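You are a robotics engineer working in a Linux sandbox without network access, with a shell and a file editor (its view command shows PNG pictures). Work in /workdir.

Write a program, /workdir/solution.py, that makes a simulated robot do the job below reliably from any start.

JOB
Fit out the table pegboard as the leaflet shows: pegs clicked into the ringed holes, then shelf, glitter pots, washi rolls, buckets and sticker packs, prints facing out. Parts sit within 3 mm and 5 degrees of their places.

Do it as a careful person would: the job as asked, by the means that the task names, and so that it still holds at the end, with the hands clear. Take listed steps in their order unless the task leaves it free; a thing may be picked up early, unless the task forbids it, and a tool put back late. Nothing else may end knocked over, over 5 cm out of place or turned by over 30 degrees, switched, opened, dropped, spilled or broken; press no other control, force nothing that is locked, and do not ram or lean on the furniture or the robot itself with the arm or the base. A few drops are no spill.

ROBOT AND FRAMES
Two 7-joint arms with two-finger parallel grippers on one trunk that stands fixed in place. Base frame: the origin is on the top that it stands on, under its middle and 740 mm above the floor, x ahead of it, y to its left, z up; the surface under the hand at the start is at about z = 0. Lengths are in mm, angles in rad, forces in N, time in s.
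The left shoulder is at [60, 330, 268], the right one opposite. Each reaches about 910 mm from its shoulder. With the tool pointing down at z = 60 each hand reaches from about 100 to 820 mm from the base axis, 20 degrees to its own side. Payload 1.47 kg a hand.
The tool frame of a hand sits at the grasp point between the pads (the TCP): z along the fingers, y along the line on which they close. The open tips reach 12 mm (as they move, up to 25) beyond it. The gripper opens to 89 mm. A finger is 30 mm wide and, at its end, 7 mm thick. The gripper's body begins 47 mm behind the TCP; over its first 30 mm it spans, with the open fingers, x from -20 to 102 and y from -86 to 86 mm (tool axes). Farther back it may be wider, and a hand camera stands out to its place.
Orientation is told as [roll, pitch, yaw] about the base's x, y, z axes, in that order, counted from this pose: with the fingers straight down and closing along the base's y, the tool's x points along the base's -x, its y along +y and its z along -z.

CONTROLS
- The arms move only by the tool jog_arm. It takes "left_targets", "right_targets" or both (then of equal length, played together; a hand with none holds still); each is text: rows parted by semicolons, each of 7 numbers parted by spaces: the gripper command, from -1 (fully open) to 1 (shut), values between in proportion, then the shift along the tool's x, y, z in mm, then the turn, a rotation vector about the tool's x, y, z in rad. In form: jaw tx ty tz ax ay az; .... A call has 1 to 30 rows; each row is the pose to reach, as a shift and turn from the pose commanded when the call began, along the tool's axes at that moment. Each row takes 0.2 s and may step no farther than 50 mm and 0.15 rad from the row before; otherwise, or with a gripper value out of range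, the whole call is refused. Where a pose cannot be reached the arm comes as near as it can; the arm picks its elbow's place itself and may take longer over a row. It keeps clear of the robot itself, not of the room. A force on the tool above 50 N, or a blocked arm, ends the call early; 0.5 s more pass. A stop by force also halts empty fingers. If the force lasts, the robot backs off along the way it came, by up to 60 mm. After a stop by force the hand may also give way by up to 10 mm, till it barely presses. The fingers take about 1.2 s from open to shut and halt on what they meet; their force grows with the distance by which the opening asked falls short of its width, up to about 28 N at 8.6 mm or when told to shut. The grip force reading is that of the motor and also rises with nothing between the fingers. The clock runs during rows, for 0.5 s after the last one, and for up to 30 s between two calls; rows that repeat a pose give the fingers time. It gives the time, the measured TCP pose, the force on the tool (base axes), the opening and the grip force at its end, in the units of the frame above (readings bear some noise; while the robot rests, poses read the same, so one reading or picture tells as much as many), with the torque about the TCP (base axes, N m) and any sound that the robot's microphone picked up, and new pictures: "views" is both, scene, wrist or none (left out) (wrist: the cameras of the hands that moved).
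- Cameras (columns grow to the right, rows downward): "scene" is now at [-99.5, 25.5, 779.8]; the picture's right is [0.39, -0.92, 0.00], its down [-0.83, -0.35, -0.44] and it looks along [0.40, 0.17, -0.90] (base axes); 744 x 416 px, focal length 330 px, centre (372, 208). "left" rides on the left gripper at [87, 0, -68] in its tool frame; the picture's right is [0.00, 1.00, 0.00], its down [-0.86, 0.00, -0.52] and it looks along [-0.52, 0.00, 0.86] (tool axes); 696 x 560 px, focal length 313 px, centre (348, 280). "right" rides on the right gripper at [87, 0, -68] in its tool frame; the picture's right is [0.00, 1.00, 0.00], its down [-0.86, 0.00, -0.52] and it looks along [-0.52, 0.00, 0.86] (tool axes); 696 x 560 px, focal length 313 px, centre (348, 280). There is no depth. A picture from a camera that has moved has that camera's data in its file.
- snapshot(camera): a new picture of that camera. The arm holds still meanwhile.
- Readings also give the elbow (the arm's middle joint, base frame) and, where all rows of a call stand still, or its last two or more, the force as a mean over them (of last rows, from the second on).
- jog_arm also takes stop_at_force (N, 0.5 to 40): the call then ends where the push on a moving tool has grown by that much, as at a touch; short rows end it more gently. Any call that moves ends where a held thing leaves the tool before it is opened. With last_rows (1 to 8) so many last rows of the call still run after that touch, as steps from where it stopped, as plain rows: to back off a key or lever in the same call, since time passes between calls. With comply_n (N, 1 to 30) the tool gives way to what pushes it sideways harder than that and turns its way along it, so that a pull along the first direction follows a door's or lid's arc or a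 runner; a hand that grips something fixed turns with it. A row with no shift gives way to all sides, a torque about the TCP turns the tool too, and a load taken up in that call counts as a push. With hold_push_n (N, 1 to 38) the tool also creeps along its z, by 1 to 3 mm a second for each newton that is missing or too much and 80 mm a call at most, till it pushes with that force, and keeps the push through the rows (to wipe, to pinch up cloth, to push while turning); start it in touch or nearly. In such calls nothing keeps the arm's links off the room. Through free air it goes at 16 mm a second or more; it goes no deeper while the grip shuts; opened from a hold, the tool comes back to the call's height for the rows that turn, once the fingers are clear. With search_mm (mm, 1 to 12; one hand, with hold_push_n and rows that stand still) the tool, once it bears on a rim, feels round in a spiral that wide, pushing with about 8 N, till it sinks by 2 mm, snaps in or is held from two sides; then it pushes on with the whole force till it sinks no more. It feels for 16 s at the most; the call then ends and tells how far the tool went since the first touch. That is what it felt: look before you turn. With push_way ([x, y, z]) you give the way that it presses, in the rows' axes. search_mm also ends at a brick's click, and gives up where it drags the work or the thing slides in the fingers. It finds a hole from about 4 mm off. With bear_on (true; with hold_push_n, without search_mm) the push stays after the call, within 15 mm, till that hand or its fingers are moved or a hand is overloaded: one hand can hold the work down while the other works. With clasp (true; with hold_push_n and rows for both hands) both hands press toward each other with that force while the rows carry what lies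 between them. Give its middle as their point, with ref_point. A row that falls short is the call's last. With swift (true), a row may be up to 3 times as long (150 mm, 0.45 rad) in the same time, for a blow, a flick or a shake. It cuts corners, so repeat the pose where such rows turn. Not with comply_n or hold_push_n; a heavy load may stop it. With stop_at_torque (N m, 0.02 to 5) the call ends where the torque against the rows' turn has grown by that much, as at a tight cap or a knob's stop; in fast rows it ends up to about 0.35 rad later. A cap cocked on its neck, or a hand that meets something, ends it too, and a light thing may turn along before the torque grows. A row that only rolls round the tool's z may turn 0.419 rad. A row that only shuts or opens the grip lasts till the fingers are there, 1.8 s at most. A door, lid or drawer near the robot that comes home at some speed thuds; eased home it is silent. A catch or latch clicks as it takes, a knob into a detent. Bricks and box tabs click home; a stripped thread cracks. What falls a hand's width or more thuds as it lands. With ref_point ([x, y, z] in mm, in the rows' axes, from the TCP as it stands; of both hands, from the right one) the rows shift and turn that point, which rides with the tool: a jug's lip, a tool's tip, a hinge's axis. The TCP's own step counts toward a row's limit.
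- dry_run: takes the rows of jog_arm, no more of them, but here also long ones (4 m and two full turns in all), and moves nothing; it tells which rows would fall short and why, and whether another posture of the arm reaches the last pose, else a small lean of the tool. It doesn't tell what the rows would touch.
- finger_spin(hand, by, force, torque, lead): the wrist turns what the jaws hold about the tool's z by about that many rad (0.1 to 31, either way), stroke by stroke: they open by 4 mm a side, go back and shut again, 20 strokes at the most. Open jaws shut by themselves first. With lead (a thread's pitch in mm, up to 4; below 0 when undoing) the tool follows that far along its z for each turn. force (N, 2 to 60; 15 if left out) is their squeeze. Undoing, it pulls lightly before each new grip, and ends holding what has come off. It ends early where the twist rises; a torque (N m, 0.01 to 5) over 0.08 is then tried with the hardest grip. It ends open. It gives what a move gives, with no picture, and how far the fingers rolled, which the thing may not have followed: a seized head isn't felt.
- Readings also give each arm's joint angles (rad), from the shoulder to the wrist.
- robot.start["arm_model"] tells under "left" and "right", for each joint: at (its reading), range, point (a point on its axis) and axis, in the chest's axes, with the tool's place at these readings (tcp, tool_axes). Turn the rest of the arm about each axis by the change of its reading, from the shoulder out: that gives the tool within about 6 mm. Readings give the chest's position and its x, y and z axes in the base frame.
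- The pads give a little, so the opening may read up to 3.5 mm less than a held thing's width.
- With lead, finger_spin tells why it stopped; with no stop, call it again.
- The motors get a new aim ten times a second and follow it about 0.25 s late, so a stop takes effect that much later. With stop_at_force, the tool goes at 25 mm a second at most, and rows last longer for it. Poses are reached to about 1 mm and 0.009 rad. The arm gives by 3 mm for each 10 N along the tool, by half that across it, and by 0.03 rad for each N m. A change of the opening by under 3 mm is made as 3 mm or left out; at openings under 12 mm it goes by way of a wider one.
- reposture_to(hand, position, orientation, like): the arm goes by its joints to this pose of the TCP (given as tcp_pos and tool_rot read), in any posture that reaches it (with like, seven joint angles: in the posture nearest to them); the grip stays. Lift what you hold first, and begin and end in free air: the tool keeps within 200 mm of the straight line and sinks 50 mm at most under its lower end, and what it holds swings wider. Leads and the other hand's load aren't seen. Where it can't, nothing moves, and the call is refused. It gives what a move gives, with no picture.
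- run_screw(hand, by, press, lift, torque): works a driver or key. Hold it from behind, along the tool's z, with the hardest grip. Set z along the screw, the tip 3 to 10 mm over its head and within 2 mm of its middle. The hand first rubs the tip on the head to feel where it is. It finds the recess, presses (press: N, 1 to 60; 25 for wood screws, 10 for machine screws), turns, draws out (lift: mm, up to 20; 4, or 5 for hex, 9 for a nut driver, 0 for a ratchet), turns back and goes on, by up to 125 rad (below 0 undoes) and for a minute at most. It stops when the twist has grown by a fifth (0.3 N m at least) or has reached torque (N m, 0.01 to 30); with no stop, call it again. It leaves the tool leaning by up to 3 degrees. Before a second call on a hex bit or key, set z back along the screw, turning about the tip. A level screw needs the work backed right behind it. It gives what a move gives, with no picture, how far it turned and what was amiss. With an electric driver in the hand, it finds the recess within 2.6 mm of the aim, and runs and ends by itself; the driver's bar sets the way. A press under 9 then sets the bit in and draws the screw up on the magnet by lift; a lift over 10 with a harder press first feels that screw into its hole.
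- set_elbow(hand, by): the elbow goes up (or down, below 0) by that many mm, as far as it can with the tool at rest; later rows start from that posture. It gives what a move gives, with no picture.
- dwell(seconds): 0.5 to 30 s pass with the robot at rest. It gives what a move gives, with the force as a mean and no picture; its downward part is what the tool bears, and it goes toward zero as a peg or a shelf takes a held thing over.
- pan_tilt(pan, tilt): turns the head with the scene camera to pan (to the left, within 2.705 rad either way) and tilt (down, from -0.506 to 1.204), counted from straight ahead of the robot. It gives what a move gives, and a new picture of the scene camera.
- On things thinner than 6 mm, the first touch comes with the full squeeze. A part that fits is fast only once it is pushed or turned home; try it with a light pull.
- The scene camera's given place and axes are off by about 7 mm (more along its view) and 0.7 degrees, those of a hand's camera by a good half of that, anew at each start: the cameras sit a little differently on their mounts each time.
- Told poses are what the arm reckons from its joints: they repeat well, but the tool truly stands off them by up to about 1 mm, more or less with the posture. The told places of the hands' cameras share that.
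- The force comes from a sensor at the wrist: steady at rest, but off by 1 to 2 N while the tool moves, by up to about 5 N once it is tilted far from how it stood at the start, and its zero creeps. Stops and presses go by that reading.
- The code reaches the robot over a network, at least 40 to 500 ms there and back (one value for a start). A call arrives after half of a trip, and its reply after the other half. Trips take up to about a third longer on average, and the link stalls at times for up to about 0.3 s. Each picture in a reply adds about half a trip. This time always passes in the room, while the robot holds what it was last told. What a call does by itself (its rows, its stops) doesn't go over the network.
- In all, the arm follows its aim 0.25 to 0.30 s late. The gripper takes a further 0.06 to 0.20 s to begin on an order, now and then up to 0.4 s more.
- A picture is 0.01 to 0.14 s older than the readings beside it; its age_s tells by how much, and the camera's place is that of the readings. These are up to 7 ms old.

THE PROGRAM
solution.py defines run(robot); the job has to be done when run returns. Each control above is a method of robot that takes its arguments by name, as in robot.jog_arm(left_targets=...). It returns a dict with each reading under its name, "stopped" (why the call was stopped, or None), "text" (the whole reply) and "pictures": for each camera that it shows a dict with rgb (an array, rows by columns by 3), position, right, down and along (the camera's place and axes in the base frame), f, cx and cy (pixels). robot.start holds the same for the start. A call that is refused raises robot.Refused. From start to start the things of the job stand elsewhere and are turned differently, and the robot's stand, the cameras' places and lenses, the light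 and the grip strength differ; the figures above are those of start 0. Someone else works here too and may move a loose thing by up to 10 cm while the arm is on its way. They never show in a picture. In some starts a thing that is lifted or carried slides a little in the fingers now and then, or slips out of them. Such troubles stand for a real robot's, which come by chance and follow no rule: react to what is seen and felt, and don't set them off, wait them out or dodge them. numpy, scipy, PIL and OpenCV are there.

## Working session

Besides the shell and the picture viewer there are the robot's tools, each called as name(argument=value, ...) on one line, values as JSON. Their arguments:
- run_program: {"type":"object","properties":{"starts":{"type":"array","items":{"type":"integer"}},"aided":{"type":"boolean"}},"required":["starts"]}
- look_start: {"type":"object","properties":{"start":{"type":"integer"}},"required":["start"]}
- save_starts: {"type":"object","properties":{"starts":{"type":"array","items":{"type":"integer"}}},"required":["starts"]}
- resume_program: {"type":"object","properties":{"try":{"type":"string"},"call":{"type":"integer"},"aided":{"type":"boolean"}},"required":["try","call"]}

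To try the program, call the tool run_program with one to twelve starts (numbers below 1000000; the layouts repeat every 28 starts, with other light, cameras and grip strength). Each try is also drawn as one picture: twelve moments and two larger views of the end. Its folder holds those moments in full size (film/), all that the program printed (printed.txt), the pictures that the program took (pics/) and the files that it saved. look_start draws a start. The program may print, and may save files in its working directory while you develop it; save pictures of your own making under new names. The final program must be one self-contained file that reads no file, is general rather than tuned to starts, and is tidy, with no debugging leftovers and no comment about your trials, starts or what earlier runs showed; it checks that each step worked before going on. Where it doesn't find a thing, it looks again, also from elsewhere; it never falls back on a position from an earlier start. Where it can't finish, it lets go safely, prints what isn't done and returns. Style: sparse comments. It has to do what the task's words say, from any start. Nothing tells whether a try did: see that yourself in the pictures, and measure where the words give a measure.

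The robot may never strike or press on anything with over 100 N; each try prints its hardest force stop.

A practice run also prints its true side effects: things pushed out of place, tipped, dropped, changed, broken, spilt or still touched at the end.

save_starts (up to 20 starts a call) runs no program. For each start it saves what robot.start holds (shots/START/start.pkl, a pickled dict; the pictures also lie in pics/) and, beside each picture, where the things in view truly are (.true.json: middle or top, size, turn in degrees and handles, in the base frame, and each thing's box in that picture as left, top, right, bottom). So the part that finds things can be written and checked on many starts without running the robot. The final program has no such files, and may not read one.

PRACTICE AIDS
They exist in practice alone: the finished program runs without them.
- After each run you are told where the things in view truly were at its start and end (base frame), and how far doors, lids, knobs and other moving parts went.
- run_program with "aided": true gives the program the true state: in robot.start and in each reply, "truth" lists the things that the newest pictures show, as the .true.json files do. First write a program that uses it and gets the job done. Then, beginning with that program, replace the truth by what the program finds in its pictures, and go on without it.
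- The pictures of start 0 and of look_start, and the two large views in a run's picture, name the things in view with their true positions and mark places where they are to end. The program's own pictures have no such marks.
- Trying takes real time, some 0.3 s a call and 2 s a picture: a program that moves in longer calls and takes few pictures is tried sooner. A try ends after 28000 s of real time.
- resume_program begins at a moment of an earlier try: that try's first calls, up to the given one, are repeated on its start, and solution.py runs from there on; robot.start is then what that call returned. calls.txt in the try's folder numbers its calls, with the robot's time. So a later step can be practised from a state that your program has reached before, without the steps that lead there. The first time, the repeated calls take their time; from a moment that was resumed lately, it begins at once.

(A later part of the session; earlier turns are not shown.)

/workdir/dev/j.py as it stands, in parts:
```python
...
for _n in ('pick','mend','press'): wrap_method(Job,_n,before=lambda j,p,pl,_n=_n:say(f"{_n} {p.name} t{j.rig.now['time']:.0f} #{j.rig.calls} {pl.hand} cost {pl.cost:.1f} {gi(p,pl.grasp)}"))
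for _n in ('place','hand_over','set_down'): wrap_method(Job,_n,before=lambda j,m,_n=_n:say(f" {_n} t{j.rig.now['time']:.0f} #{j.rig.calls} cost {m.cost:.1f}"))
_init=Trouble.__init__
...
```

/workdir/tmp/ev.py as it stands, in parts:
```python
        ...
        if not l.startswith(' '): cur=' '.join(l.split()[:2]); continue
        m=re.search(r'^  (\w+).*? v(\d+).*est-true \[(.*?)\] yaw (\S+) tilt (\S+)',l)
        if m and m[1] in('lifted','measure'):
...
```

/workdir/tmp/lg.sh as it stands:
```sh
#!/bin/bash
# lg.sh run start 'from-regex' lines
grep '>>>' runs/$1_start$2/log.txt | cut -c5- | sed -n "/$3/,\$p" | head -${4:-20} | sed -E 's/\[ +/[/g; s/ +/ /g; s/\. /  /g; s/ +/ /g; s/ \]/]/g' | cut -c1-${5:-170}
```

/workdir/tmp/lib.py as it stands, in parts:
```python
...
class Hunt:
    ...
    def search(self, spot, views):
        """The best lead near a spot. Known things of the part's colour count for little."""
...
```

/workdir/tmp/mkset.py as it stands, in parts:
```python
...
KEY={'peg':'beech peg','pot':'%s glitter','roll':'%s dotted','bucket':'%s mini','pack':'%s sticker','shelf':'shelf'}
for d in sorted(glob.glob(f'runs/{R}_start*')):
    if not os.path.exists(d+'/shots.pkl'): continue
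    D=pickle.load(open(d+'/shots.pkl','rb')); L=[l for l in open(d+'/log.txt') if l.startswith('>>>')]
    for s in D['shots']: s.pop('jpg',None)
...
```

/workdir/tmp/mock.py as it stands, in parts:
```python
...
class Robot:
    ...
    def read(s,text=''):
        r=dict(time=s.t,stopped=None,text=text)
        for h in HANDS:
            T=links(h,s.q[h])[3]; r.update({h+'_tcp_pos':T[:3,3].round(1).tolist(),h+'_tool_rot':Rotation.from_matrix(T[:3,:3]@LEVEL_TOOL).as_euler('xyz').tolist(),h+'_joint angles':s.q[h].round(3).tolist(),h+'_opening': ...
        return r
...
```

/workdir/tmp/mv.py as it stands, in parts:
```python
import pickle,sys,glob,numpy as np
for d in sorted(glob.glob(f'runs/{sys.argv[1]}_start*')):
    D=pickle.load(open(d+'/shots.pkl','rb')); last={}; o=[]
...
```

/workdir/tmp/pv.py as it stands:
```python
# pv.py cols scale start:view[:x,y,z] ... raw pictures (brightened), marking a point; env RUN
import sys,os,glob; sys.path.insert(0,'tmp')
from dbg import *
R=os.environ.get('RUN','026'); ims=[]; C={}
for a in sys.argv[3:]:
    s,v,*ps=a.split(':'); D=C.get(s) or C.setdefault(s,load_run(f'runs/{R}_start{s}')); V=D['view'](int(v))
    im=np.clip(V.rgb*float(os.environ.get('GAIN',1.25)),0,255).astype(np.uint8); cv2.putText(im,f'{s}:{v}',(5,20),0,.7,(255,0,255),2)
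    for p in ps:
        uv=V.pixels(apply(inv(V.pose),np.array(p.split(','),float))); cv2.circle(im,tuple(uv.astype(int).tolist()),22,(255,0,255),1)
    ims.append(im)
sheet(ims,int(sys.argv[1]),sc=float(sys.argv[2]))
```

View /workdir/tmp/m0.png

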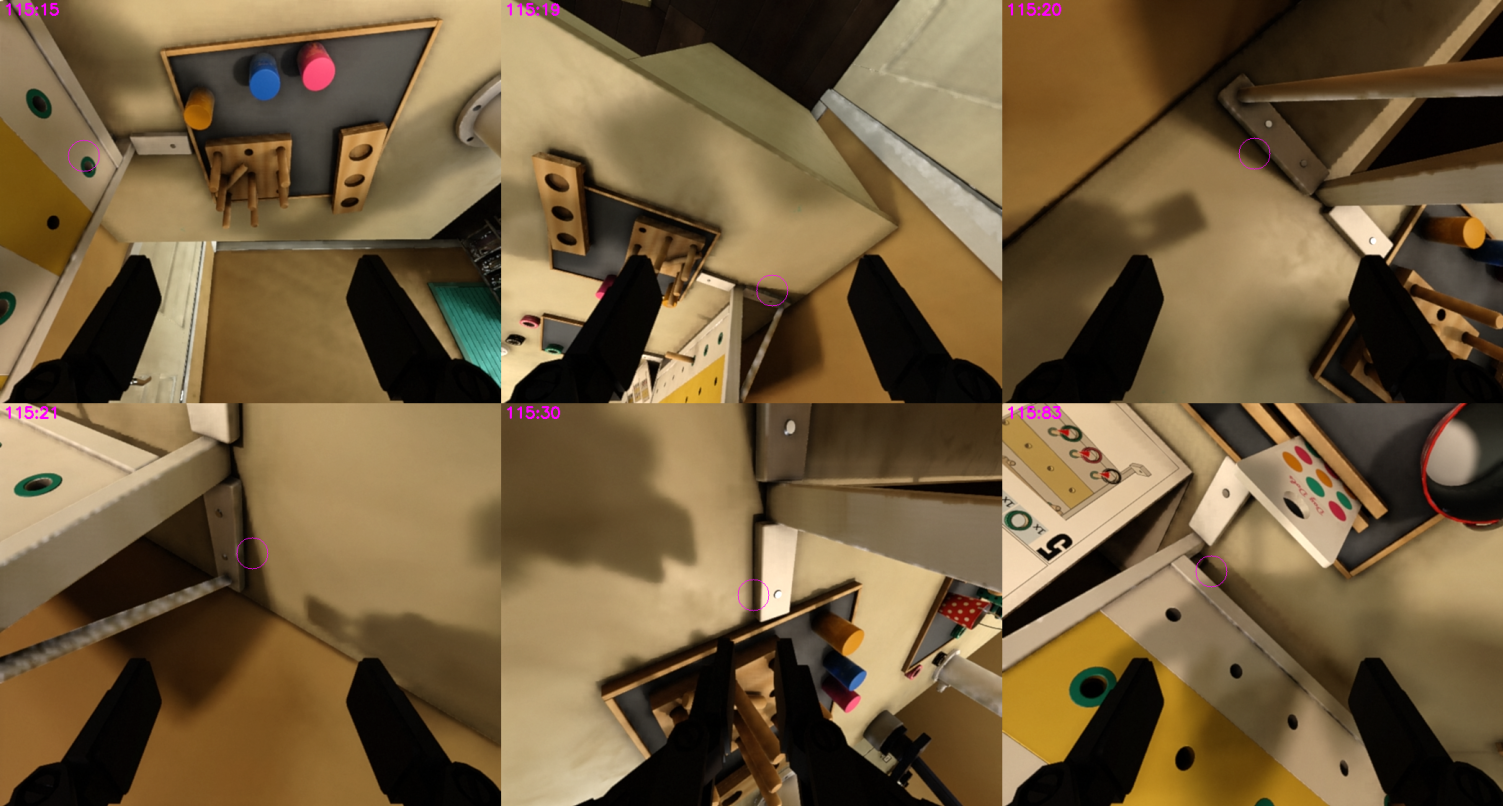

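```bash
cd /workdir && tmp/lg.sh 026 124 'DROP peg 8' 200 130 | grep -v '^ slid\|^ seat\|^ find\|^ check' | head -64
```

```text
 DROP peg 8 #120 at [400 398 181.] hung False
 SEEK peg 8 #120 fallen True near [399.92 397.78 180.9]
 search [401 399.] v22l,23l 0.56 [457 392 13.] -
 search [413 683.] v22l,23l 0.46 [351 673 21.] -
 search [293 683.] v22l,23l 0.41 [301 674 20.] -
 search [349 683.] v22l,23l 0.53 [341 675 19.] -
 search [473 683.] v22l,23l,24l 0.48 [453 771 14.] -
 search [533 683.] v22l,23l,24l 0.63 [583 714 38.] -
 search [465 399.] v22l,23l,24l 0.58 [464 430 8.] -
 search [583 714.] v25l,26l 0.40 [622 709 38.] -
 verify False None
 search [464 430.] v27l,28l 0.58 [529 405 9.] -
 verify True [529.4 404.8 8.7 127.9 4.3 -122.8]
 hunt cpu 12 t 63 found True
pick peg 8 t410 #149 left cost 9.0 p17
 confirm v29l,30l True L0.51 moved [2 -2.3 -2.7] -
 feel stopped #161 stopped in row 2 (left hand): the force on the tool changed by as much [-0.3 1.7 3] [-1.1 -0.1 0.4]
 !trouble the fingers missed it fail
 SEEK peg 8 #164 fallen True near [531.4 402.49 6]
 search [493 403.] v31l,32l 0.59 [469 455 16.] -
 search [641 415.] v31l,32l 0.57 [651 410 7.] -
 search [697 403.] v31l,32l 0.54 [678 409 28.] -
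 search [373 523.] v31l,32l 0.56 [315 549 11.] -
 search [709 399.] v31l,32l,33l 0.58 [731 416 13.] -
 search [637 411.] v31l,32l,33l 0.53 [653 407 5.] -
 search [513 287.] v31l,32l,33l 0.54 [449 359 20.] -
 search [469 455.] v34l,35l 0.55 [473 469 6.] -
 verify False None
 search [731 416.] v36l,37l 0.49 [750 492 8.] -
 verify False None
 search [677 403.] v35l,36l,37l,38l 0.00
 search [621 411.] v35l,36l,37l,38l 0.00
 search [369 523.] v35l,36l,37l,38l 0.50 [373 491 36.] est-true [-21.1 3.8 -12.7] yaw 79 tilt 0
 search [651 410.] v39l,40l 0.54 [645 409 9.] -
 verify False None
 search [315 549.] v41l,42l 0.58 [314 546 10.] -
 verify True [314.1 546.3 10.5 8.9 89.3 -9]
 hunt cpu 23 t 119 found True
pick peg 8 t558 #213 left cost 7.2 g6
 confirm v43l,44l True L0.67 moved [0.3 -0.5 -0.1] -
 !trouble the fingers missed it fail
 SEEK peg 8 #229 fallen True near [314.4 545.78 10.42]
 review gold pot v45l,46l moved [1 4 0.] est-true [-0.2 1.2 -0.1] yaw -97 tilt 0
 search [313 547.] v45l,46l 0.54 [317 549 10.] -
 search [389 535.] v45l,46l 0.55 [319 548 15.] -
 search [333 551.] v45l,46l 0.54 [319 548 9.] -
 search [277 559.] v45l,46l 0.55 [296 553 9.] -
 search [161 683.] v45l,46l,47l 0.44 [204 669 27.] -
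 search [21 683.] v45l,46l,47l 0.33 [51 675 19.] -
 search [-47 683.] v45l,46l,47l 0.37 [-13 682 18.] -
 search [381 543.] v45l,46l,47l,48l 0.56 [377 495 32.] -
 search [309 555.] v45l,46l,47l,48l 0.49 [317 549 9.] -
 search [437 531.] v45l,46l,47l,48l 0.57 [378 499 29.] -
 review peg tray v49l,50l moved [1 4 -0.] no truth
 review pink pot v49l,50l moved [1 4 0.] est-true [0.1 0.4 -0] yaw 159 tilt 0
 search [378 499.] v49l,50l 0.55 [377 493 33.] est-true [-17.8 2 -16.3] yaw 79 tilt 0
 verify False None
 search [349 543.] v48l,49l,50l,51l 0.53 [377 495 33.] est-true [-17.5 4 -15.5] yaw 79 tilt 0
 search [417 535.] v48l,49l,50l,51l 0.56 [377 493 34.] est-true [-17.6 2 -15.4] yaw 79 tilt 0
 search [293 559.] v48l,49l,50l,51l 0.45 [301 554 10.] -
 search [296 553.] v52l,53l 0.48 [313 551 10.] -
 verify False None
 search [709 399.] v51l,52l,53l,54l 0.00
 search [353 547.] v51l,52l,53l,54l 0.54 [377 493 29.] -
```

View /workdir/runs/026_start124/film.png

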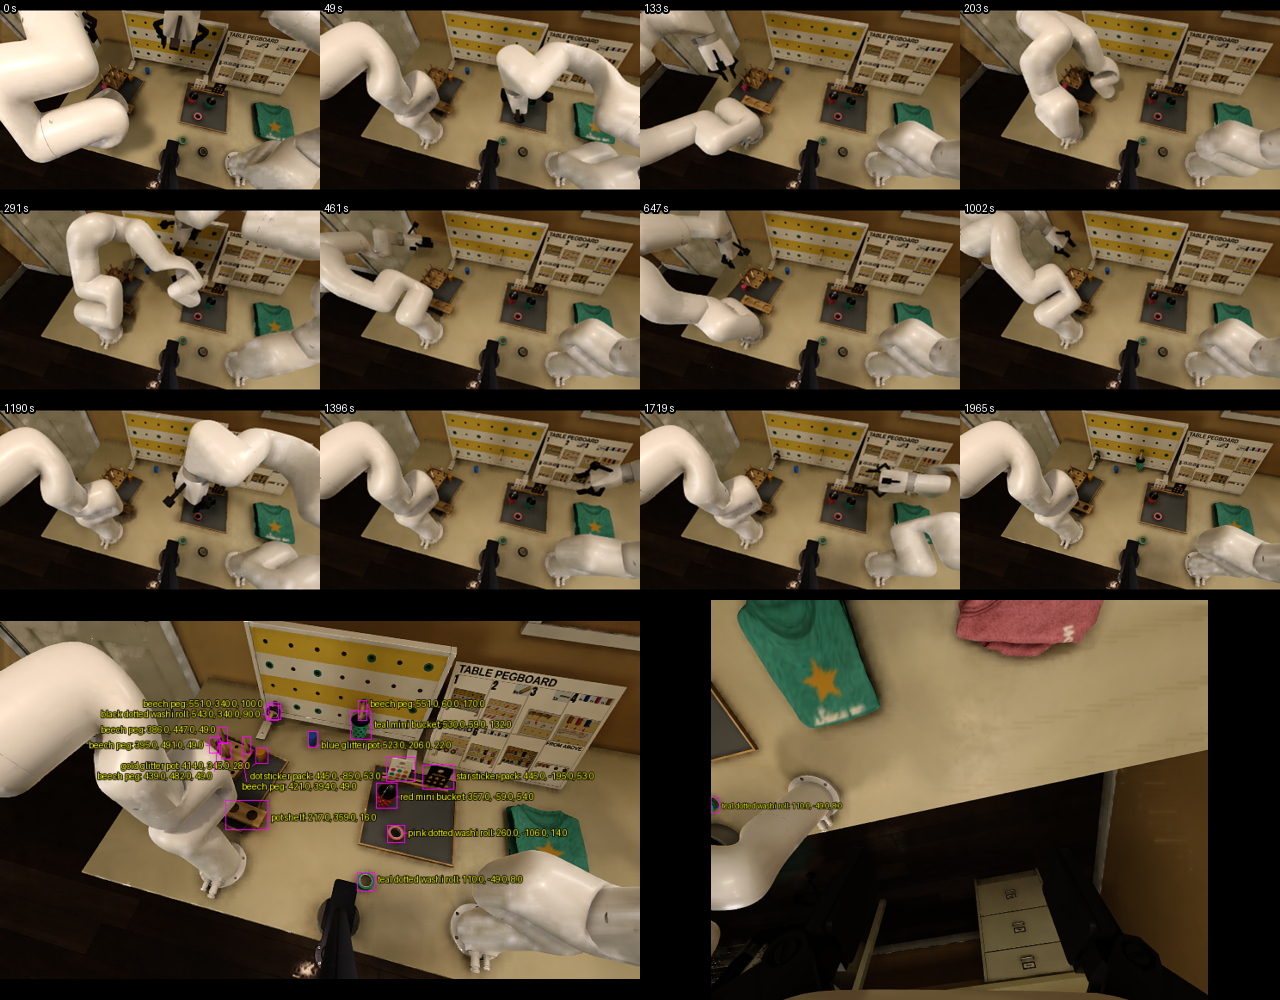

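```bash
cd /workdir && export OMP_NUM_THREADS=1 && python3 tmp/pv.py 3 0.75 124:22:457,392,13 124:27:464,430,8 124:41:314,546,10 124:42:314,546,10 124:44:314,546,10 124:49:378,499,29
```

```text
(no output)
```

View /workdir/tmp/m0.png

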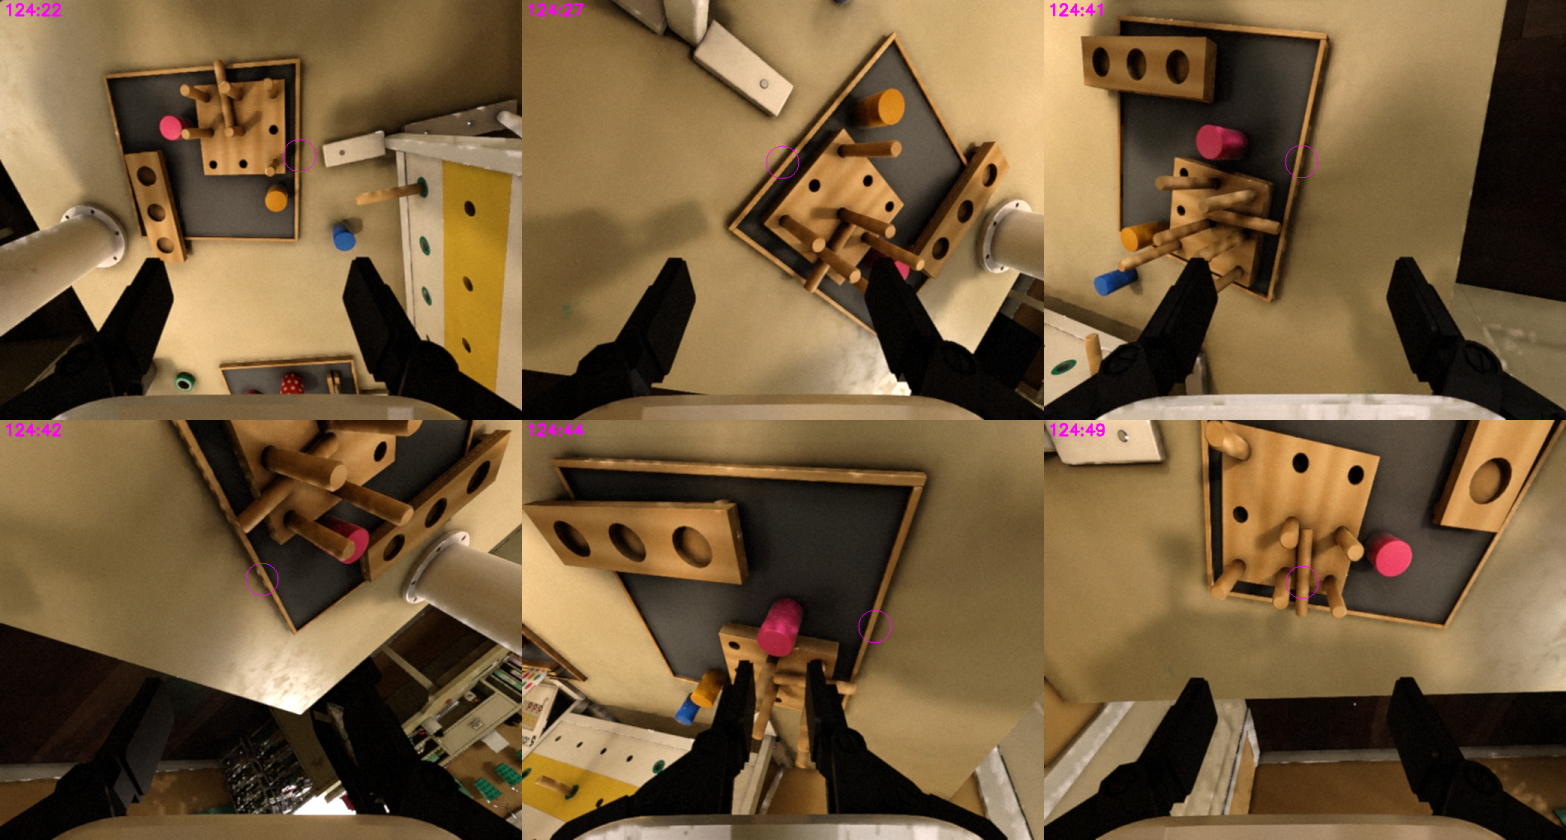

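```bash
cd /workdir && export OMP_NUM_THREADS=1 && tmp/lg.sh 026 128 'DROP peg 8' 400 130 | grep -v '^ slid\|^ seat\|^ find\|^ check\|^ search' | head -70; tmp/lg.sh 026 128 'DROP peg 8' 5 130
```

```text
 DROP peg 8 #165 at [435 405 165.] hung False
 SEEK peg 8 #165 fallen True near [435.44 404.66 165.42]
 verify False None
 verify False None
 verify False None
 verify False None
 verify False None
 !trouble no place to look from look
 !trouble no place to look from look
 review rack tray v45r,46r moved [2 -4 -0.] no truth
 review dot pack v45r,46r moved [-243 17 -10.] est-true [-240.7 17.4 -10.2] yaw -89 tilt 7
 verify False None
 review gold pot v49l,50l moved [-0 -4 -0.] est-true [-0.2 -3.4 -0.1] yaw -74 tilt 0
 verify False None
 hunt cpu 63 t 292 found False
 !trouble it is not to be found seek
 SEEK peg 8 #272 fallen True near [435.44 404.66 165.42]
 verify False None
 review gold pot v57l,58l moved [1 4 -0.] est-true [1 0.2 -0.1] yaw -74 tilt 0
 verify False None
 verify False None
 verify False None
 verify False None
 !trouble no place to look from look
 !trouble no place to look from look
 verify False None
 review gold pot v73l,74l moved [-0 -5 -0.] est-true [0.9 -4.8 -0.1] yaw -74 tilt 0
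 verify False None
 hunt cpu 53 t 381 found False
 !trouble it is not to be found seek
 SEEK peg 8 #436 fallen True near [435.44 404.66 165.42]
 !trouble it is not to be found seek
 SEEK peg 8 #437 fallen True near [435.44 404.66 165.42]
 !trouble it is not to be found seek
 SEEK peg 8 #438 fallen True near [435.44 404.66 165.42]
 !trouble it is not to be found seek
 SEEK peg 8 #439 fallen True near [435.44 404.66 165.42]
 !trouble it is not to be found seek
 SEEK peg 8 #440 fallen True near [435.44 404.66 165.42]
 !trouble it is not to be found seek
 SEEK peg 8 #441 fallen True near [435.44 404.66 165.42]
 !trouble it is not to be found seek
 SEEK peg 8 #442 fallen True near [435.44 404.66 165.42]
 !trouble it is not to be found seek
pick teal roll t1091 #443 left cost 4.3 g4
 confirm v76l,77l True L0.93 moved [-1.6 0.6 0] est-true [-0 -0.2 -0.7] yaw 154 tilt 0
 place t1127 #459 cost 1.2
 !trouble dev drop _dropjog
 !trouble dev drop fail
 DROP teal roll #463 at [241 -76 134.] hung False
 SEEK teal roll #463 fallen True near [241.3 -75.62 133.94]
 review dot pack v78l,79l moved [-227 219 -21.] est-true [-467.2 236.3 -31.4] yaw -89 tilt 7
 verify True [241 -73.9 13.5 -0 -0 -95.4]
 hunt cpu 12 t 34 found True
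pick teal roll t1170 #476 left cost 3.4 g4
 confirm v82l,83l True L0.94 moved [-0.2 0.7 0] est-true [-0.2 -0.2 -0.5] yaw 140 tilt 0
 place t1201 #492 cost 1.8
 measure v84l,85r L0.74 slide [-1.1 -0.1 0.7 -0 -0.5 -0] arm [-0.4 1.4 0.3] w 43.5 est-true [0.8 -0.4 -0.5] yaw 90 tilt 90
pick red bucket t1262 #517 left cost 4.7 g9
 confirm v88l,89l True L0.67 moved [1.6 0.2 -0.1] est-true [0.9 0.3 -0.4] yaw -62 tilt 0
 !trouble the arm can't follow fail
pick red bucket t1294 #530 left cost 3.9 g15
 confirm v90l,91l True L0.78 moved [-0.8 0.3 -0.2] est-true [0.1 0.6 -0.7] yaw -62 tilt 0
 place t1321 #544 cost 0.6
 !trouble dev drop _dropjog
 !trouble dev drop fail
 DROP red bucket #548 at [462 -76 159.] hung False
 SEEK red bucket #548 fallen True near [462.36 -75.71 159.24]
 verify True [530.3 -50.7 27 82.4 34.5 -13.8]
 hunt cpu 15 t 36 found True
 DROP peg 8 #165 at [435 405 165.] hung False
 SEEK peg 8 #165 fallen True near [435.44 404.66 165.42]
 search [438 406.] v28l,29l 0.58 [480 422 26.] -
 search [305 682.] v28l,29l 0.55 [274 723 20.] -
 search [369 682.] v28l,29l 0.54 [399 720 25.] -
```

```bash
cd /workdir && export OMP_NUM_THREADS=1 && python3 tmp/pv.py 3 0.75 128:28:480,422,26 128:29:480,422,26 128:31 128:45:450,-73,53:207,-56,43 128:46:450,-73,53:207,-56,43 128:96:530,-50,27;  tmp/lg.sh 026 128 'DROP red bucket' 22 130 | grep -v '^ search'
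```

```text
 DROP red bucket #548 at [462 -76 159.] hung False
 SEEK red bucket #548 fallen True near [462.36 -75.71 159.24]
 verify True [530.3 -50.7 27 82.4 34.5 -13.8]
 hunt cpu 15 t 36 found True
 SEEK red bucket #561 fallen True near [530.33 -50.74 26.96]
 verify True [530.1 -50 23.2 79.7 34 -19]
 hunt cpu 16 t 49 found True
 !trouble the hands can't get at it advance
 SEEK red bucket #580 fallen True near [530.14 -50.03 23.24]
```

View /workdir/tmp/m0.png

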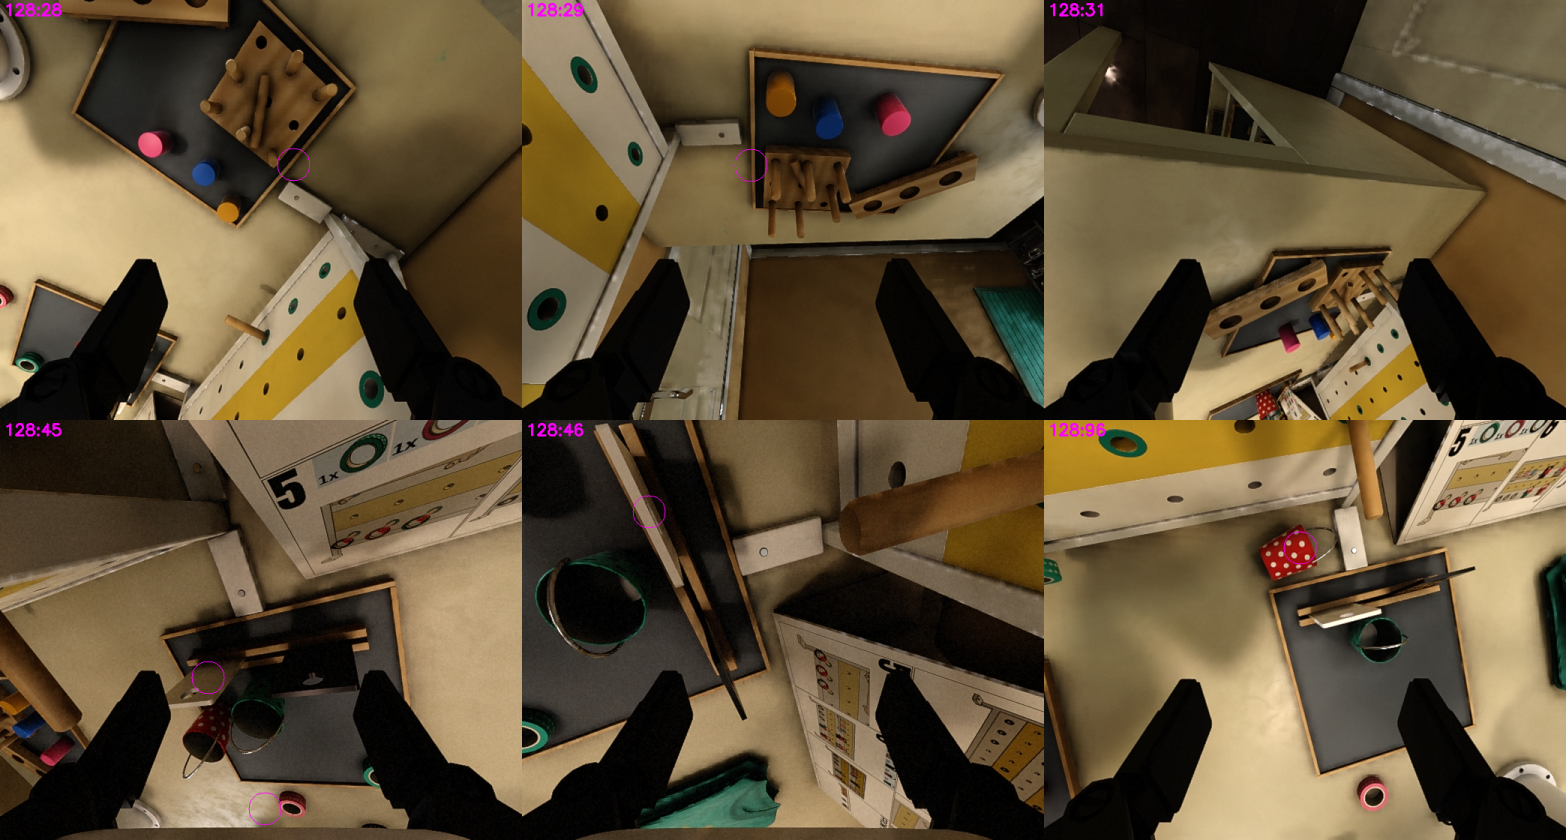

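```bash
cd /workdir && cat > tmp/dr.py <<'E'
# dr.py RUN: one line per drop: where, natural?, found where, picks and troubles till the next part
import sys,glob,re
for d in sorted(glob.glob(f'runs/{sys.argv[1]}_start*')):
    A=open(d+'/log.txt').read().split('\n'); L=[re.sub(r'\s+',' ',l[4:]).replace('[ ','[').strip() for l in A if l.startswith('>>>')]
    for i,l in enumerate(L):
        m=re.search(r'DROP (.*) #(\d+) at \[(.*)\] hung (\w+)',l)
        if not m: continue
        nat='dev' if any('dev drop' in k for k in L[i-3:i]) else 'NAT'
        ev=[]
        for k in L[i+1:]:
            if k.startswith(('DROP','END','inspect')) or re.match(r'(pick|mend|press) ',k) and m[1] not in k: break
            if k.startswith('verify True'): ev.append('@'+','.join(str(round(float(x))) for x in k[13:-1].split()[:3]))
            elif k.startswith('verify F'): ev.append('x')
            elif k.startswith('pick'): ev.append(k.split()[-1])
            elif k.startswith('mend'): ev.append('mend')
            elif k.startswith('hand_over'): ev.append('H')
            elif k.startswith('set_down'): ev.append('S')
            elif k.startswith('place'): ev.append('P')
            elif k.startswith('!trouble'): ev.append('!'+k.split()[-1])
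            elif k.startswith('check '+m[1]) and 'done True' in k or k.startswith('seat 1'): ev.append('OK')
        print(d[-3:],nat,m[1],m[3].replace('.',''),'hung' if m[4]=='True' else '',' '.join(ev)[:130])
E
python3 tmp/dr.py 026
```

```text
113 dev peg 7 447 319 209  @380,374,25 g5 P OK
113 dev shelf 232 476 95  @227,482,18 g5 H P OK
113 dev pink pot 385 269 136  @505,159,15 g7 P OK
113 dev pink roll 143 -74 59  @145,-74,8 g3 P OK
113 dev teal bucket 349 -215 148  @338,-143,32 g23 P mend OK
113 dev dot pack 446 -81 121  @478,-147,52 p165 @440,-76,53 !pick g7 P OK
115 dev peg 4 398 383 134  x @664,408,1 g6 !fail @521,405,12 p0 !fail x x @641,409,21 p40 @640,407,21 !pick p34 x @677,413,4 !pick
115 dev peg 9 454 472 172  x x x @577,-86,32 g0 !expect !fail g0 !expect !fail g0 !expect !fail
115 dev shelf 398 -47 245  @348,-85,18 g3 H P OK
115 dev pink pot 492 273 308  @498,18,15 g7 P !expect P mend OK
115 dev teal roll 258 -82 64  @259,-80,14 g4 P mend OK
118 dev peg 2 509 146 130  @496,142,12 p2 S g5 P OK
118 NAT peg 6 456 331 186  @524,293,13 g5 P !back_out P P OK
118 dev peg 7 500 -24 211  @493,70,6 p26 H P OK
118 NAT peg 9 498 -281 311  @321,-286,14 g6 P OK
118 NAT shelf 158 159 75  @159,156,14 g3 H !_dropjog !fail
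118 dev shelf 242 178 132  @244,181,19 g1 H P OK
118 dev pink pot 517 69 313  @220,137,28 g0 P OK
118 dev pink roll 476 59 91  @502,67,8 g3 P OK
118 dev red bucket 436 -105 234  @343,-148,30 g41 P !look mend !route OK
118 dev dot pack 496 -281 278  @481,-332,22 @482,-331,22 !advance @482,-332,22 !advance @480,-333,22 !advance @482,-332,22 !advance @480,-333,22 !advance @482,-3
119 dev peg 2 322 260 133  @310,352,6 g5 P OK
119 dev peg 5 238 174 143  @237,173,49 g2 P OK
119 dev pink roll 165 -101 66  @167,-100,11 g3 P OK
119 dev star pack 399 -446 119  @381,-450,35 g15 P OK
121 dev peg 4 387 616 140  @395,560,12 p8 H P OK
121 dev peg 8 410 638 164  @410,571,12 p0 S !look p18 H P OK
121 dev teal roll 472 339 126  @475,246,9 g2 P OK
121 dev teal bucket 388 63 131  @372,41,54 g21 P !look OK
121 dev star pack 497 260 277  @422,309,2 p83 H P OK
123 dev peg 5 476 355 197  @572,370,6 p47 !fail @574,373,6 p47 !fail @574,372,6 p47 !fail p47 !fail
123 dev peg 9 420 594 159  @524,503,6 g6 !fail x x x x x !look !look x @141,526,6 g2 !expect !fail g5 !fail x x x x x x x !seek
123 dev black roll 492 65 151  @584,109,8 p12 !fail @583,107,8 p11 !fail x @586,109,6 @584,109,8 !advance @584,109,8 !advance @584,109,8 !advance
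124 dev peg 8 400 398 181  x @529,405,9 p17 !fail x x x @314,546,10 g6 !fail x x x x x !look !look @439,525,18 g6 !fail @637,409,6 g6 !fail x x x !look !look
124 dev black roll 227 -3 70  @232,2,16 g3 P OK
124 dev teal bucket 367 -213 161  @375,-222,54 g31 P !look mend !look OK
126 dev peg 5 380 409 151  @380,408,68 g0 P OK
126 dev peg 7 422 379 147  @478,398,12 g5 P
126 NAT shelf 204 291 35  @207,289,18 g5 H !_dropjog !fail
126 dev shelf 291 202 145  @281,198,34 g61 P OK
126 dev gold pot 457 222 251  @257,-38,15 p1 !fail p1 S g7 P !expect !fail
126 NAT gold pot 485 247 329  @246,483,21 g7 P OK
126 dev black roll 315 71 133  @324,102,8 g3 P OK
126 dev red bucket 347 -90 118  @340,-86,54 g36 P P OK
126 dev star pack 483 -14 292  @522,30,2 p9 !fail p41 H P !expect !fail
126 NAT star pack 335 97 163  @339,74,2 p1 S p1 H P OK
128 dev peg 3 510 263 216  @484,294,8 p24 H P OK
128 dev peg 8 435 405 165  x x x x x !look !look x x !seek x x x x x !look !look x x !seek !seek !seek !seek !seek !seek !seek !seek
128 dev teal roll 241 -76 134  @241,-74,14 g4 P OK
128 dev red bucket 462 -76 159  @530,-51,27 @530,-50,23 !advance @528,-51,25 !advance @528,-51,26 !advance @529,-51,25 !advance @529,-50,26 !advance @527,-51,26 !
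133 NAT peg 4 495 -40 217  @499,-44,2 p1 S !expect !fail
133 NAT peg 4 314 -51 133  @360,-40,7 g5 P !expect !fail
133 NAT peg 4 374 -30 99  @382,-30,6 g5 !fail @414,-82,3 p25 !fail
133 dev peg 6 336 374 156  @341,346,43 p2 S !call !call g5 P OK
133 dev shelf 279 257 102  @288,264,39 g6 H !expect !fail
133 NAT shelf 225 124 111  @243,159,13 g17 H P mend mend OK
133 dev blue pot 372 274 176  @408,221,28 g1 P OK
133 dev pink roll 238 -6 52  @244,-2,4 g4 P OK
133 dev teal bucket 357 -313 112  @408,-351,32 g23 P !call OK
133 dev star pack 472 -157 204  @455,-188,49 g10 @455,-187,47 !pick g10 @455,-189,48 !pick p141 S !look p101 H P OK
```

```bash
cd /workdir
tmp/lg.sh 026 133 'DROP shelf #5' 60 175 | grep -v '^ search\|^ verify\|^ hunt' | head -42; echo; tmp/lg.sh 026 118 'DROP red bucket' 40 175 | grep -v '^ search\|^ verify\|^ hunt' | head -16
```

```text
 DROP shelf #511 at [225 124 111.] hung False
 SEEK shelf #511 fallen True near [225.27 123.79 111.27]
 review blue pot v87l,88l moved [3 -1 -0.] est-true [2 -2.7 0.3] yaw -68 tilt 0
pick shelf t1152 #524 left cost 1.2 g17
 confirm v89l,90l True L0.75 moved [-1.2 -0.1 -0.1] est-true [0.5 -1 -2.2] yaw 123 tilt 2
 hand_over t1182 #538 cost 4.6
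 measure v91l,92r L0.66 slide [-0.3 0.5 0.1 -0.7 0 -0.1] arm [0 0 0.] w 53.9 est-true [1.8 -0.8 -0.2] yaw -149 tilt 0
 place t1210 #551 cost 1.8
 measure v93r,94l L0.76 slide [-0.2 -0.1 1 0.1 -0.4 0] arm [-0.7 -0.5 -0.4] w 14.9 est-true [-0.9 -0.3 -0.5] yaw 90 tilt 1
 check shelf v95r,96l True L0.82 done False off [3.1 -0.9 0.2 0 -1.1 0.1] est-true [2.1 -1.3 0.5] yaw 90 tilt 0
mend shelf t1258 #572 right cost 0.4 g32
 check shelf v97r,98l True L0.82 done False off [3 -1 0.6 -0 -1.7 0.1] est-true [2 -1.4 0.8] yaw 90 tilt 0
 measure v99r,100l L0.77 slide [-0.5 -0.1 0.6 -0.2 -0.3 0.3] arm [-0.4 -0.3 0] w 14.9 est-true [2.5 -0.9 -0.2] yaw 90 tilt 3
 check shelf v101r,102l True L0.78 done False off [-2.5 -0.6 -0.1 0 -0.5 0.1] est-true [-0.4 -2 0.1] yaw 90 tilt 0
mend shelf t1308 #603 right cost 0.4 g32
 check shelf v103r,104l True L0.81 done True off [-0.4 -0.4 0.2 0.1 -1.4 -0.1] est-true [1.7 -1.7 0.4] yaw 90 tilt 0
pick blue pot t1326 #611 right cost 5.9 g3
 confirm v105r,106r True L0.87 moved [-4.1 2.8 -0] est-true [-2 0.1 0.3] yaw -68 tilt 0
 place t1362 #628 cost 1.4
 !trouble dev drop _dropjog
 !trouble dev drop fail
 DROP blue pot #632 at [372 274 176.] hung False
 SEEK blue pot #632 fallen True near [372.26 274.05 176.26]
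 review gold pot v107l,108l moved [0 -6 -0.] est-true [1.1 -0.5 -0.2] yaw 123 tilt 0
pick blue pot t1419 #649 left cost 2.4 g1
 confirm v111l,112l True L0.78 moved [0.2 -1.3 0] est-true [1.6 -1 0] yaw 128 tilt 180
 place t1448 #664 cost 1.6
 measure v113l,114r L0.68 slide [-0.4 0.1 1.5 0.1 -1.1 0.1] arm [0 0 0.] w 29.4 est-true [0.9 -1 -0.2] yaw 67 tilt 179
 peck 4 [-1.6 0.7 -2.1] [-0.2 -0.3 0.7]
 check blue pot v115l,116r True L0.67 done True off [-1.9 0 -2 -0.3 -0.2 -0] est-true [1.1 -1 -0.2] yaw 67 tilt 178
pick pink roll t1494 #688 left cost 2.9 g3
 confirm v117l,118l True L0.85 moved [-0.2 -0.2 -0.1] est-true [2.4 -2.1 -0.5] yaw 81 tilt 0
 place t1526 #703 cost 1.3
 !trouble dev drop _dropjog
 !trouble dev drop fail
 DROP pink roll #707 at [238 -6 52.] hung False
 SEEK pink roll #707 fallen True near [238.05 -5.94 51.55]
pick pink roll t1573 #722 left cost 3.9 g4
 confirm v123l,124l True L0.90 moved [1.6 -0.3 3] est-true [1.2 -0.8 -0.5] yaw 46 tilt 0
 place t1598 #735 cost 2.1
 measure v125l,126r L0.70 slide [2.2 0.9 -0.7 0 -0.5 0] arm [0 0 0.] w 42.5 est-true [0.7 1.3 -0.1] yaw 86 tilt 92
 check pink roll v127l,128r True L0.68 done True off [-0.7 -1.1 -0.9 -0 -0.8 -1] est-true [0.2 -0.4 0] yaw 88 tilt 90

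 DROP red bucket #810 at [436 -105 234.] hung False
 SEEK red bucket #810 fallen True near [435.55 -105.4 233.69]
 review rack tray v138r,139r moved [4 -5 -0.] no truth
 review black roll v138r,139r moved [1 -3 -0.] est-true [-0.6 -4.5 -0.2] yaw -116 tilt 0
 review teal roll v138r,139r moved [2 -5 0.] est-true [-0.4 -5.3 -0.4] yaw -16 tilt 0
 review dot pack v138r,139r moved [3 -2 1.] est-true [0.3 -2.7 3.8] yaw -88 tilt 7
pick red bucket t1905 #823 right cost 9.3 g41
 confirm v140r,141r True L0.76 moved [-0.8 -0.1 -3.3] est-true [-2.1 -1.2 0.6] yaw 132 tilt 84
 place t1932 #836 cost 3.2
 !trouble no place to look from look
 measure v142r L0.76 slide [-0.5 1.7 -1.6 0.2 0.7 -1.2] arm [0 0 0.] w 49.9 est-true [-4.5 0.9 1] yaw -90 tilt 1
 check red bucket v143r,144l True L0.72 done False off [2.4 0.7 -2.5 2.4 -0 0.1] est-true [-2 -1.6 -2.1] yaw -90 tilt 4
mend red bucket t1978 #857 left cost 2.3 g2
 connect right leeway 1000 ok False cpu 6
 !trouble no clear way for the arm route
 check red bucket v145l,146r True L0.72 done False off [2.7 0.2 -0.5 5.8 -0.1 0.4] est-true [-1.7 -2.1 -0.1] yaw -90 tilt 4
```

```bash
cd /workdir && cat > tmp/acc.py <<'E'
# acc.py RUN...: error of measure/check near the board, relative to the board estimate
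import sys,glob,re,numpy as np,collections
np.set_printoptions(suppress=True,precision=1,linewidth=170)
E=collections.defaultdict(list)
for R in sys.argv[1:]:
  for d in sorted(glob.glob(f'runs/{R}_start*')):
    L=[re.sub(r'\s+',' ',l[4:]).replace('[ ','[').strip() for l in open(d+'/log.txt') if l.startswith('>>>')]
    e=[l for l in L if l.startswith('END')]
    if not e: continue
    b=np.array(re.search(r'board \[(.*?)\]',e[0])[1].split(),float); db=np.array([(b[0]-575+25)%50-25,(b[1]-30+25)%50-25,b[2]-100]); cur=step=None
    for l in L:
        m=re.match(r'(pick|mend|press) (.*) t\d',l)
        if m: cur=m[2].split()[-1] if not m[2].startswith('peg') else 'peg'
        if re.match(r'(place|hand_over|set_down|mend|inspect)',l): step=l.split()[0]
        m=re.search(r'est-true \[(.*?)\]',l)
        if m and l.startswith(('measure','check')) and step in('place','mend','inspect') and 'False L' not in l:
            k=cur if l.startswith('measure') else re.match(r'check (.*) v\d',l)[1].split()[-1]
            n=re.search(r' v(\d\S*)',l)[1].count(',')+1
            E[k,l.split()[0],step,n].append((np.array(m[1].split(),float)-db,d[-3:]))
for k in sorted(E):
    a=np.array([x for x,_ in E[k]]); print(k,len(a),'med',np.median(a,0),'sd',1.48*np.median(abs(a-np.median(a,0)),0),'worst x',[(round(x[0],1).item(),s) for x,s in sorted(E[k],key=lambda x:-abs(x[0][0]))[:3]])
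E
python3 tmp/acc.py 024 025 026
```

```text
('bucket', 'check', 'inspect', 2) 30 med [-0.1 -0.4  0.6] sd [0.7 0.6 0.3] worst x [(-2.6, 't68'), (-2.3, 't68'), (1.6, 't98')]
('bucket', 'check', 'mend', 1) 2 med [ 1.1  0.3 -0.4] sd [1.7 0.4 0.5] worst x [(2.2, 't69'), (-0.1, '124')]
('bucket', 'check', 'mend', 2) 35 med [-0.3 -0.1  0.2] sd [0.7 0.6 0.7] worst x [(-2.0, 't68'), (-1.9, 't68'), (-1.3, 't68')]
('bucket', 'check', 'place', 1) 2 med [-0.3  0.9 -0.3] sd [0.3 0.4 1. ] worst x [(-0.5, 't86'), (-0.1, '124')]
('bucket', 'check', 'place', 2) 28 med [-0.  -0.3  0.3] sd [0.7 0.5 0.3] worst x [(-2.3, 't56'), (-1.2, '119'), (-1.1, 't56')]
('bucket', 'measure', 'mend', 2) 16 med [-0.7  0.1  0.2] sd [1.4 0.2 1. ] worst x [(-3.3, 't68'), (-2.8, 't68'), (-2.3, 't56')]
('bucket', 'measure', 'place', 1) 3 med [-3.2  1.7  1. ] sd [1.6 0.7 0.1] worst x [(-4.3, 't60'), (-3.2, '118'), (-0.8, '121')]
('bucket', 'measure', 'place', 2) 28 med [ 0.  -0.1  0.2] sd [0.7 0.8 0.8] worst x [(-1.7, 't60'), (-1.6, 't56'), (1.6, 't69')]
('pack', 'check', 'inspect', 2) 24 med [ 0.3 -0.2  0.2] sd [0.8 0.4 0.3] worst x [(2.0, '126'), (1.9, '100'), (-1.4, 't56')]
('pack', 'check', 'mend', 2) 15 med [ 0.4 -0.3  0.2] sd [0.4 0.4 0.3] worst x [(1.4, 't95'), (1.2, 't95'), (1.1, 't69')]
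('pack', 'check', 'place', 2) 25 med [ 0.2 -0.2  0.1] sd [0.7 0.6 0.3] worst x [(-1.5, 't75'), (1.4, 't69'), (1.3, 't98')]
('pack', 'measure', 'mend', 2) 7 med [ 0.1 -0.3  0.1] sd [0.1 0.6 0.4] worst x [(1.6, 't69'), (0.9, 't95'), (0.7, 't63')]
('pack', 'measure', 'place', 2) 25 med [-0.2 -0.2  0.2] sd [0.6 0.4 0.6] worst x [(-1.7, 't63'), (1.3, 't89'), (1.0, '119')]
('peg', 'measure', 'place', 2) 62 med [-0.5  0.1 -0. ] sd [1.2 0.9 0.6] worst x [(-14.3, 't93'), (13.3, '118'), (-12.2, 't99')]
('pot', 'check', 'inspect', 2) 32 med [ 0.3 -0.2 -0.3] sd [0.9 0.5 0.3] worst x [(1.5, '133'), (1.4, 't63'), (-1.4, 't63')]
('pot', 'check', 'mend', 2) 9 med [-0.9 -0.3  0. ] sd [0.9 1.2 0.6] worst x [(-8.2, '115'), (-8.1, '115'), (-1.8, 't60')]
('pot', 'check', 'place', 2) 40 med [-0.7 -0.1 -0.1] sd [0.6 0.7 0.6] worst x [(1.7, '133'), (-1.6, 't98'), (-1.5, 't86')]
('pot', 'measure', 'mend', 2) 3 med [-0.6 -0.2 -2.3] sd [0.9 1.2 2.1] worst x [(-1.7, 't60'), (-0.6, 't56'), (0.0, 't68')]
('pot', 'measure', 'place', 1) 1 med [ 3.9  3.9 -9. ] sd [0. 0. 0.] worst x [(3.9, '115')]
('pot', 'measure', 'place', 2) 47 med [ 0.4  0.  -0.1] sd [1.  0.4 0.7] worst x [(3.4, '115'), (-3.4, 't63'), (2.5, 't93')]
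('roll', 'check', 'inspect', 2) 39 med [ 0.1 -0.2  0.1] sd [0.6 0.4 0.4] worst x [(1.4, 't75'), (1.3, 't56'), (1.1, 't60')]
('roll', 'check', 'mend', 2) 12 med [ 0.2 -0.1  0.2] sd [0.7 0.7 0.4] worst x [(1.4, 't56'), (0.8, 't56'), (-0.8, '100')]
('roll', 'check', 'place', 2) 44 med [ 0.2 -0.2 -0.1] sd [0.4 0.4 0.4] worst x [(1.1, '126'), (-1.0, 't63'), (0.8, 't68')]
('roll', 'measure', 'mend', 2) 6 med [ 0.1 -0.2 -0. ] sd [0.4 0.9 0.6] worst x [(-2.8, 't75'), (0.5, 't92'), (0.4, '115')]
('roll', 'measure', 'place', 2) 47 med [-0.1 -0.1 -0. ] sd [0.6 0.6 0.4] worst x [(-12.0, 't75'), (-4.2, 't75'), (-2.9, 't75')]
('shelf', 'check', 'inspect', 2) 15 med [ 0.2 -0.   0.1] sd [0.3 0.4 0.1] worst x [(0.9, '133'), (0.5, '113'), (0.4, '126')]
('shelf', 'check', 'mend', 2) 5 med [ 1.2 -1.1  0.4] sd [1.5 0.9 0.4] worst x [(2.6, '133'), (2.3, '133'), (1.2, 't75')]
('shelf', 'check', 'place', 2) 17 med [-0.1 -0.  -0. ] sd [0.7 0.3 0.3] worst x [(2.7, '133'), (-1.2, 't68'), (1.1, '126')]
('shelf', 'measure', 'mend', 2) 2 med [ 2.1 -0.4  0. ] sd [1.6 0.4 0.1] worst x [(3.1, '133'), (1.0, 't75')]
('shelf', 'measure', 'place', 2) 17 med [-0.3  0.1 -0.2] sd [0.4 0.3 0.3] worst x [(-1.1, 't68'), (-1.1, 't95'), (-1.0, 't75')]
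```

```bash
cd /workdir && export OMP_NUM_THREADS=1 && tmp/lg.sh 026 115 'DROP pink pot' 60 160 | grep -v '^ search\|^ hunt' | head -22; grep -n '^#48[2-9] \|^#53[0-2] ' runs/026_start115/log.txt | cut -c1-330
```

```text
 DROP pink pot #781 at [492 273 308.] hung False
 SEEK pink pot #781 fallen True near [492.33 272.98 307.67]
 verify True [498.4 18.4 15 54.4 77.6 -54.4]
pick pink pot t1925 #818 left cost 9.5 g7
 confirm v136l,137l True L0.77 moved [-0 1.2 0] est-true [-0.6 1.6 0] yaw -160 tilt 90
 place t1951 #835 cost 2.3
 !trouble the right arm did not get through (None) expect
 measure v138l L0.81 slide [-6.1 0.4 9.6 0.1 7.7 0.2] arm [0 0 0.] w 29.6 est-true [3.7 3.8 -9.3] yaw 61 tilt 180
 place t1970 #841 cost 1.0
 measure v139l,140r L0.68 slide [-0.1 0 -0.5 0 -0.2 0] arm [0 0 0.] w 29.6 est-true [3.2 1.3 -9.8] yaw 46 tilt 172
 peck 1 [0.6 -0.4 -0.7] [-0.1 0.2 0.6]
 check pink pot v141l,142r False L0.39 done False off [0 0 0 0 0 0.] est-true [-6.9 -6.1 1] yaw 39 tilt 110
mend pink pot t2011 #861 left cost 1.4 g1
 check pink pot v143l,144r True L0.50 done True off [-1.4 -0.8 0.4 1.1 -0.6 0] est-true [-8.3 -7 1.4] yaw 39 tilt 110
pick teal roll t2038 #873 left cost 3.2 g3
 confirm v145l,146l True L0.89 moved [-1.8 1.8 0] est-true [0.6 -1.2 -0.4] yaw -35 tilt 0
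 place t2069 #889 cost 1.1
 !trouble dev drop _dropjog
 !trouble dev drop fail
 DROP teal roll #893 at [258 -82 64.] hung False
 SEEK teal roll #893 fallen True near [257.55 -81.86 64.14]
 review star pack v147l,148l moved [-10 -4 -2.] est-true [-6 5.4 -1.6] yaw -89 tilt 7
639:#482 snapshot {'camera': 'left'} t=None ['taken'] 
645:#483 jog_arm {'left_targets': 1} t=1139.8 [] l:[456.2, -120.0, 132.7] F[0.2, 0.1, 0.0] w27.5 q[1.419, 0.703, -0.435, 1.518, -0.499, 1.173, -0.138]
646:#484 jog_arm {'left_targets': 15} t=1143.7 [] l:[480.2, -123.2, 160.3] F[0.2, 0.7, 0.1] w27.5 q[1.517, 0.546, -0.476, 1.881, -1.267, 0.897, -0.864]
647:#485 reposture_to {'hand': 'left', 'position': [479.98456980320003, -123.78449428488514, 160.20312418405868], 'orientation': [-0.07533859657061376, -1.136916388629985, 0.25935439825563783], 'like': [0.7867970117261602, 0.5335505590171827, 0.40075473359340547, 1.8688387092884078, -1.5707042899545096, 1.2333375167546226, -0.82
648:#486 jog_arm {'left_targets': 7} t=1147.4 [] l:[492.4, -102.2, 99.8] F[1.6, 7.4, 37.1] w26.9 q[0.82, 0.618, 0.307, 1.96, -1.792, 1.215, -0.789]
651:#487 dwell {'seconds': 1.0} t=1149.0 [] 
653:#488 jog_arm {'left_targets': 1} t=1152.5 [] l:[492.1, -103.1, 99.7] F[2.4, 5.6, 36.2] w27.5 q[0.82, 0.62, 0.307, 1.958, -1.794, 1.215, -0.789]
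654:#489 jog_arm {'left_targets': 8} t=1154.4 ['stops so far: 1, the hardest at 67 N', 'stopped in row 6 (left hand): the force on the tool passed its limit at 67 N (the readings are from after the stop); the commanded pose is now the measured one'] l:[481.9, -104.5, 100.9] F[0.4, 1.2, 0.4] w27.5 q[0.831, 0.595, 0.307, 1.99, -1.
713:#530 jog_arm {'left_targets': 30} t=1257.3 ['stops so far: 1, the hardest at 67 N'] l:[454.1, 464.8, 57.9] F[-1.3, 1.4, 34.8] w22.5 q[-0.009, 0.63, -0.864, 2.435, 1.681, 1.676, -1.358]
714:#531 jog_arm {'left_targets': 1} t=1258.1 ['stops so far: 1, the hardest at 67 N'] l:[454.1, 464.7, 57.9] F[-1.4, 1.5, 34.7] w22.5 q[-0.009, 0.63, -0.864, 2.435, 1.681, 1.674, -1.358]
715:#532 jog_arm {'left_targets': 2} t=1259.1 ['stops so far: 2, the hardest at 67 N', 'stopped in row 2 (left hand): the force on the tool passed its limit at 57 N (the readings are from after the stop); the commanded pose is now the measured one'] l:[454.1, 464.4, 59.6] F[-1.8, -2.7, 10.8] w25.2 q[-0.017, 0.621, -0.857, 2.433,
```

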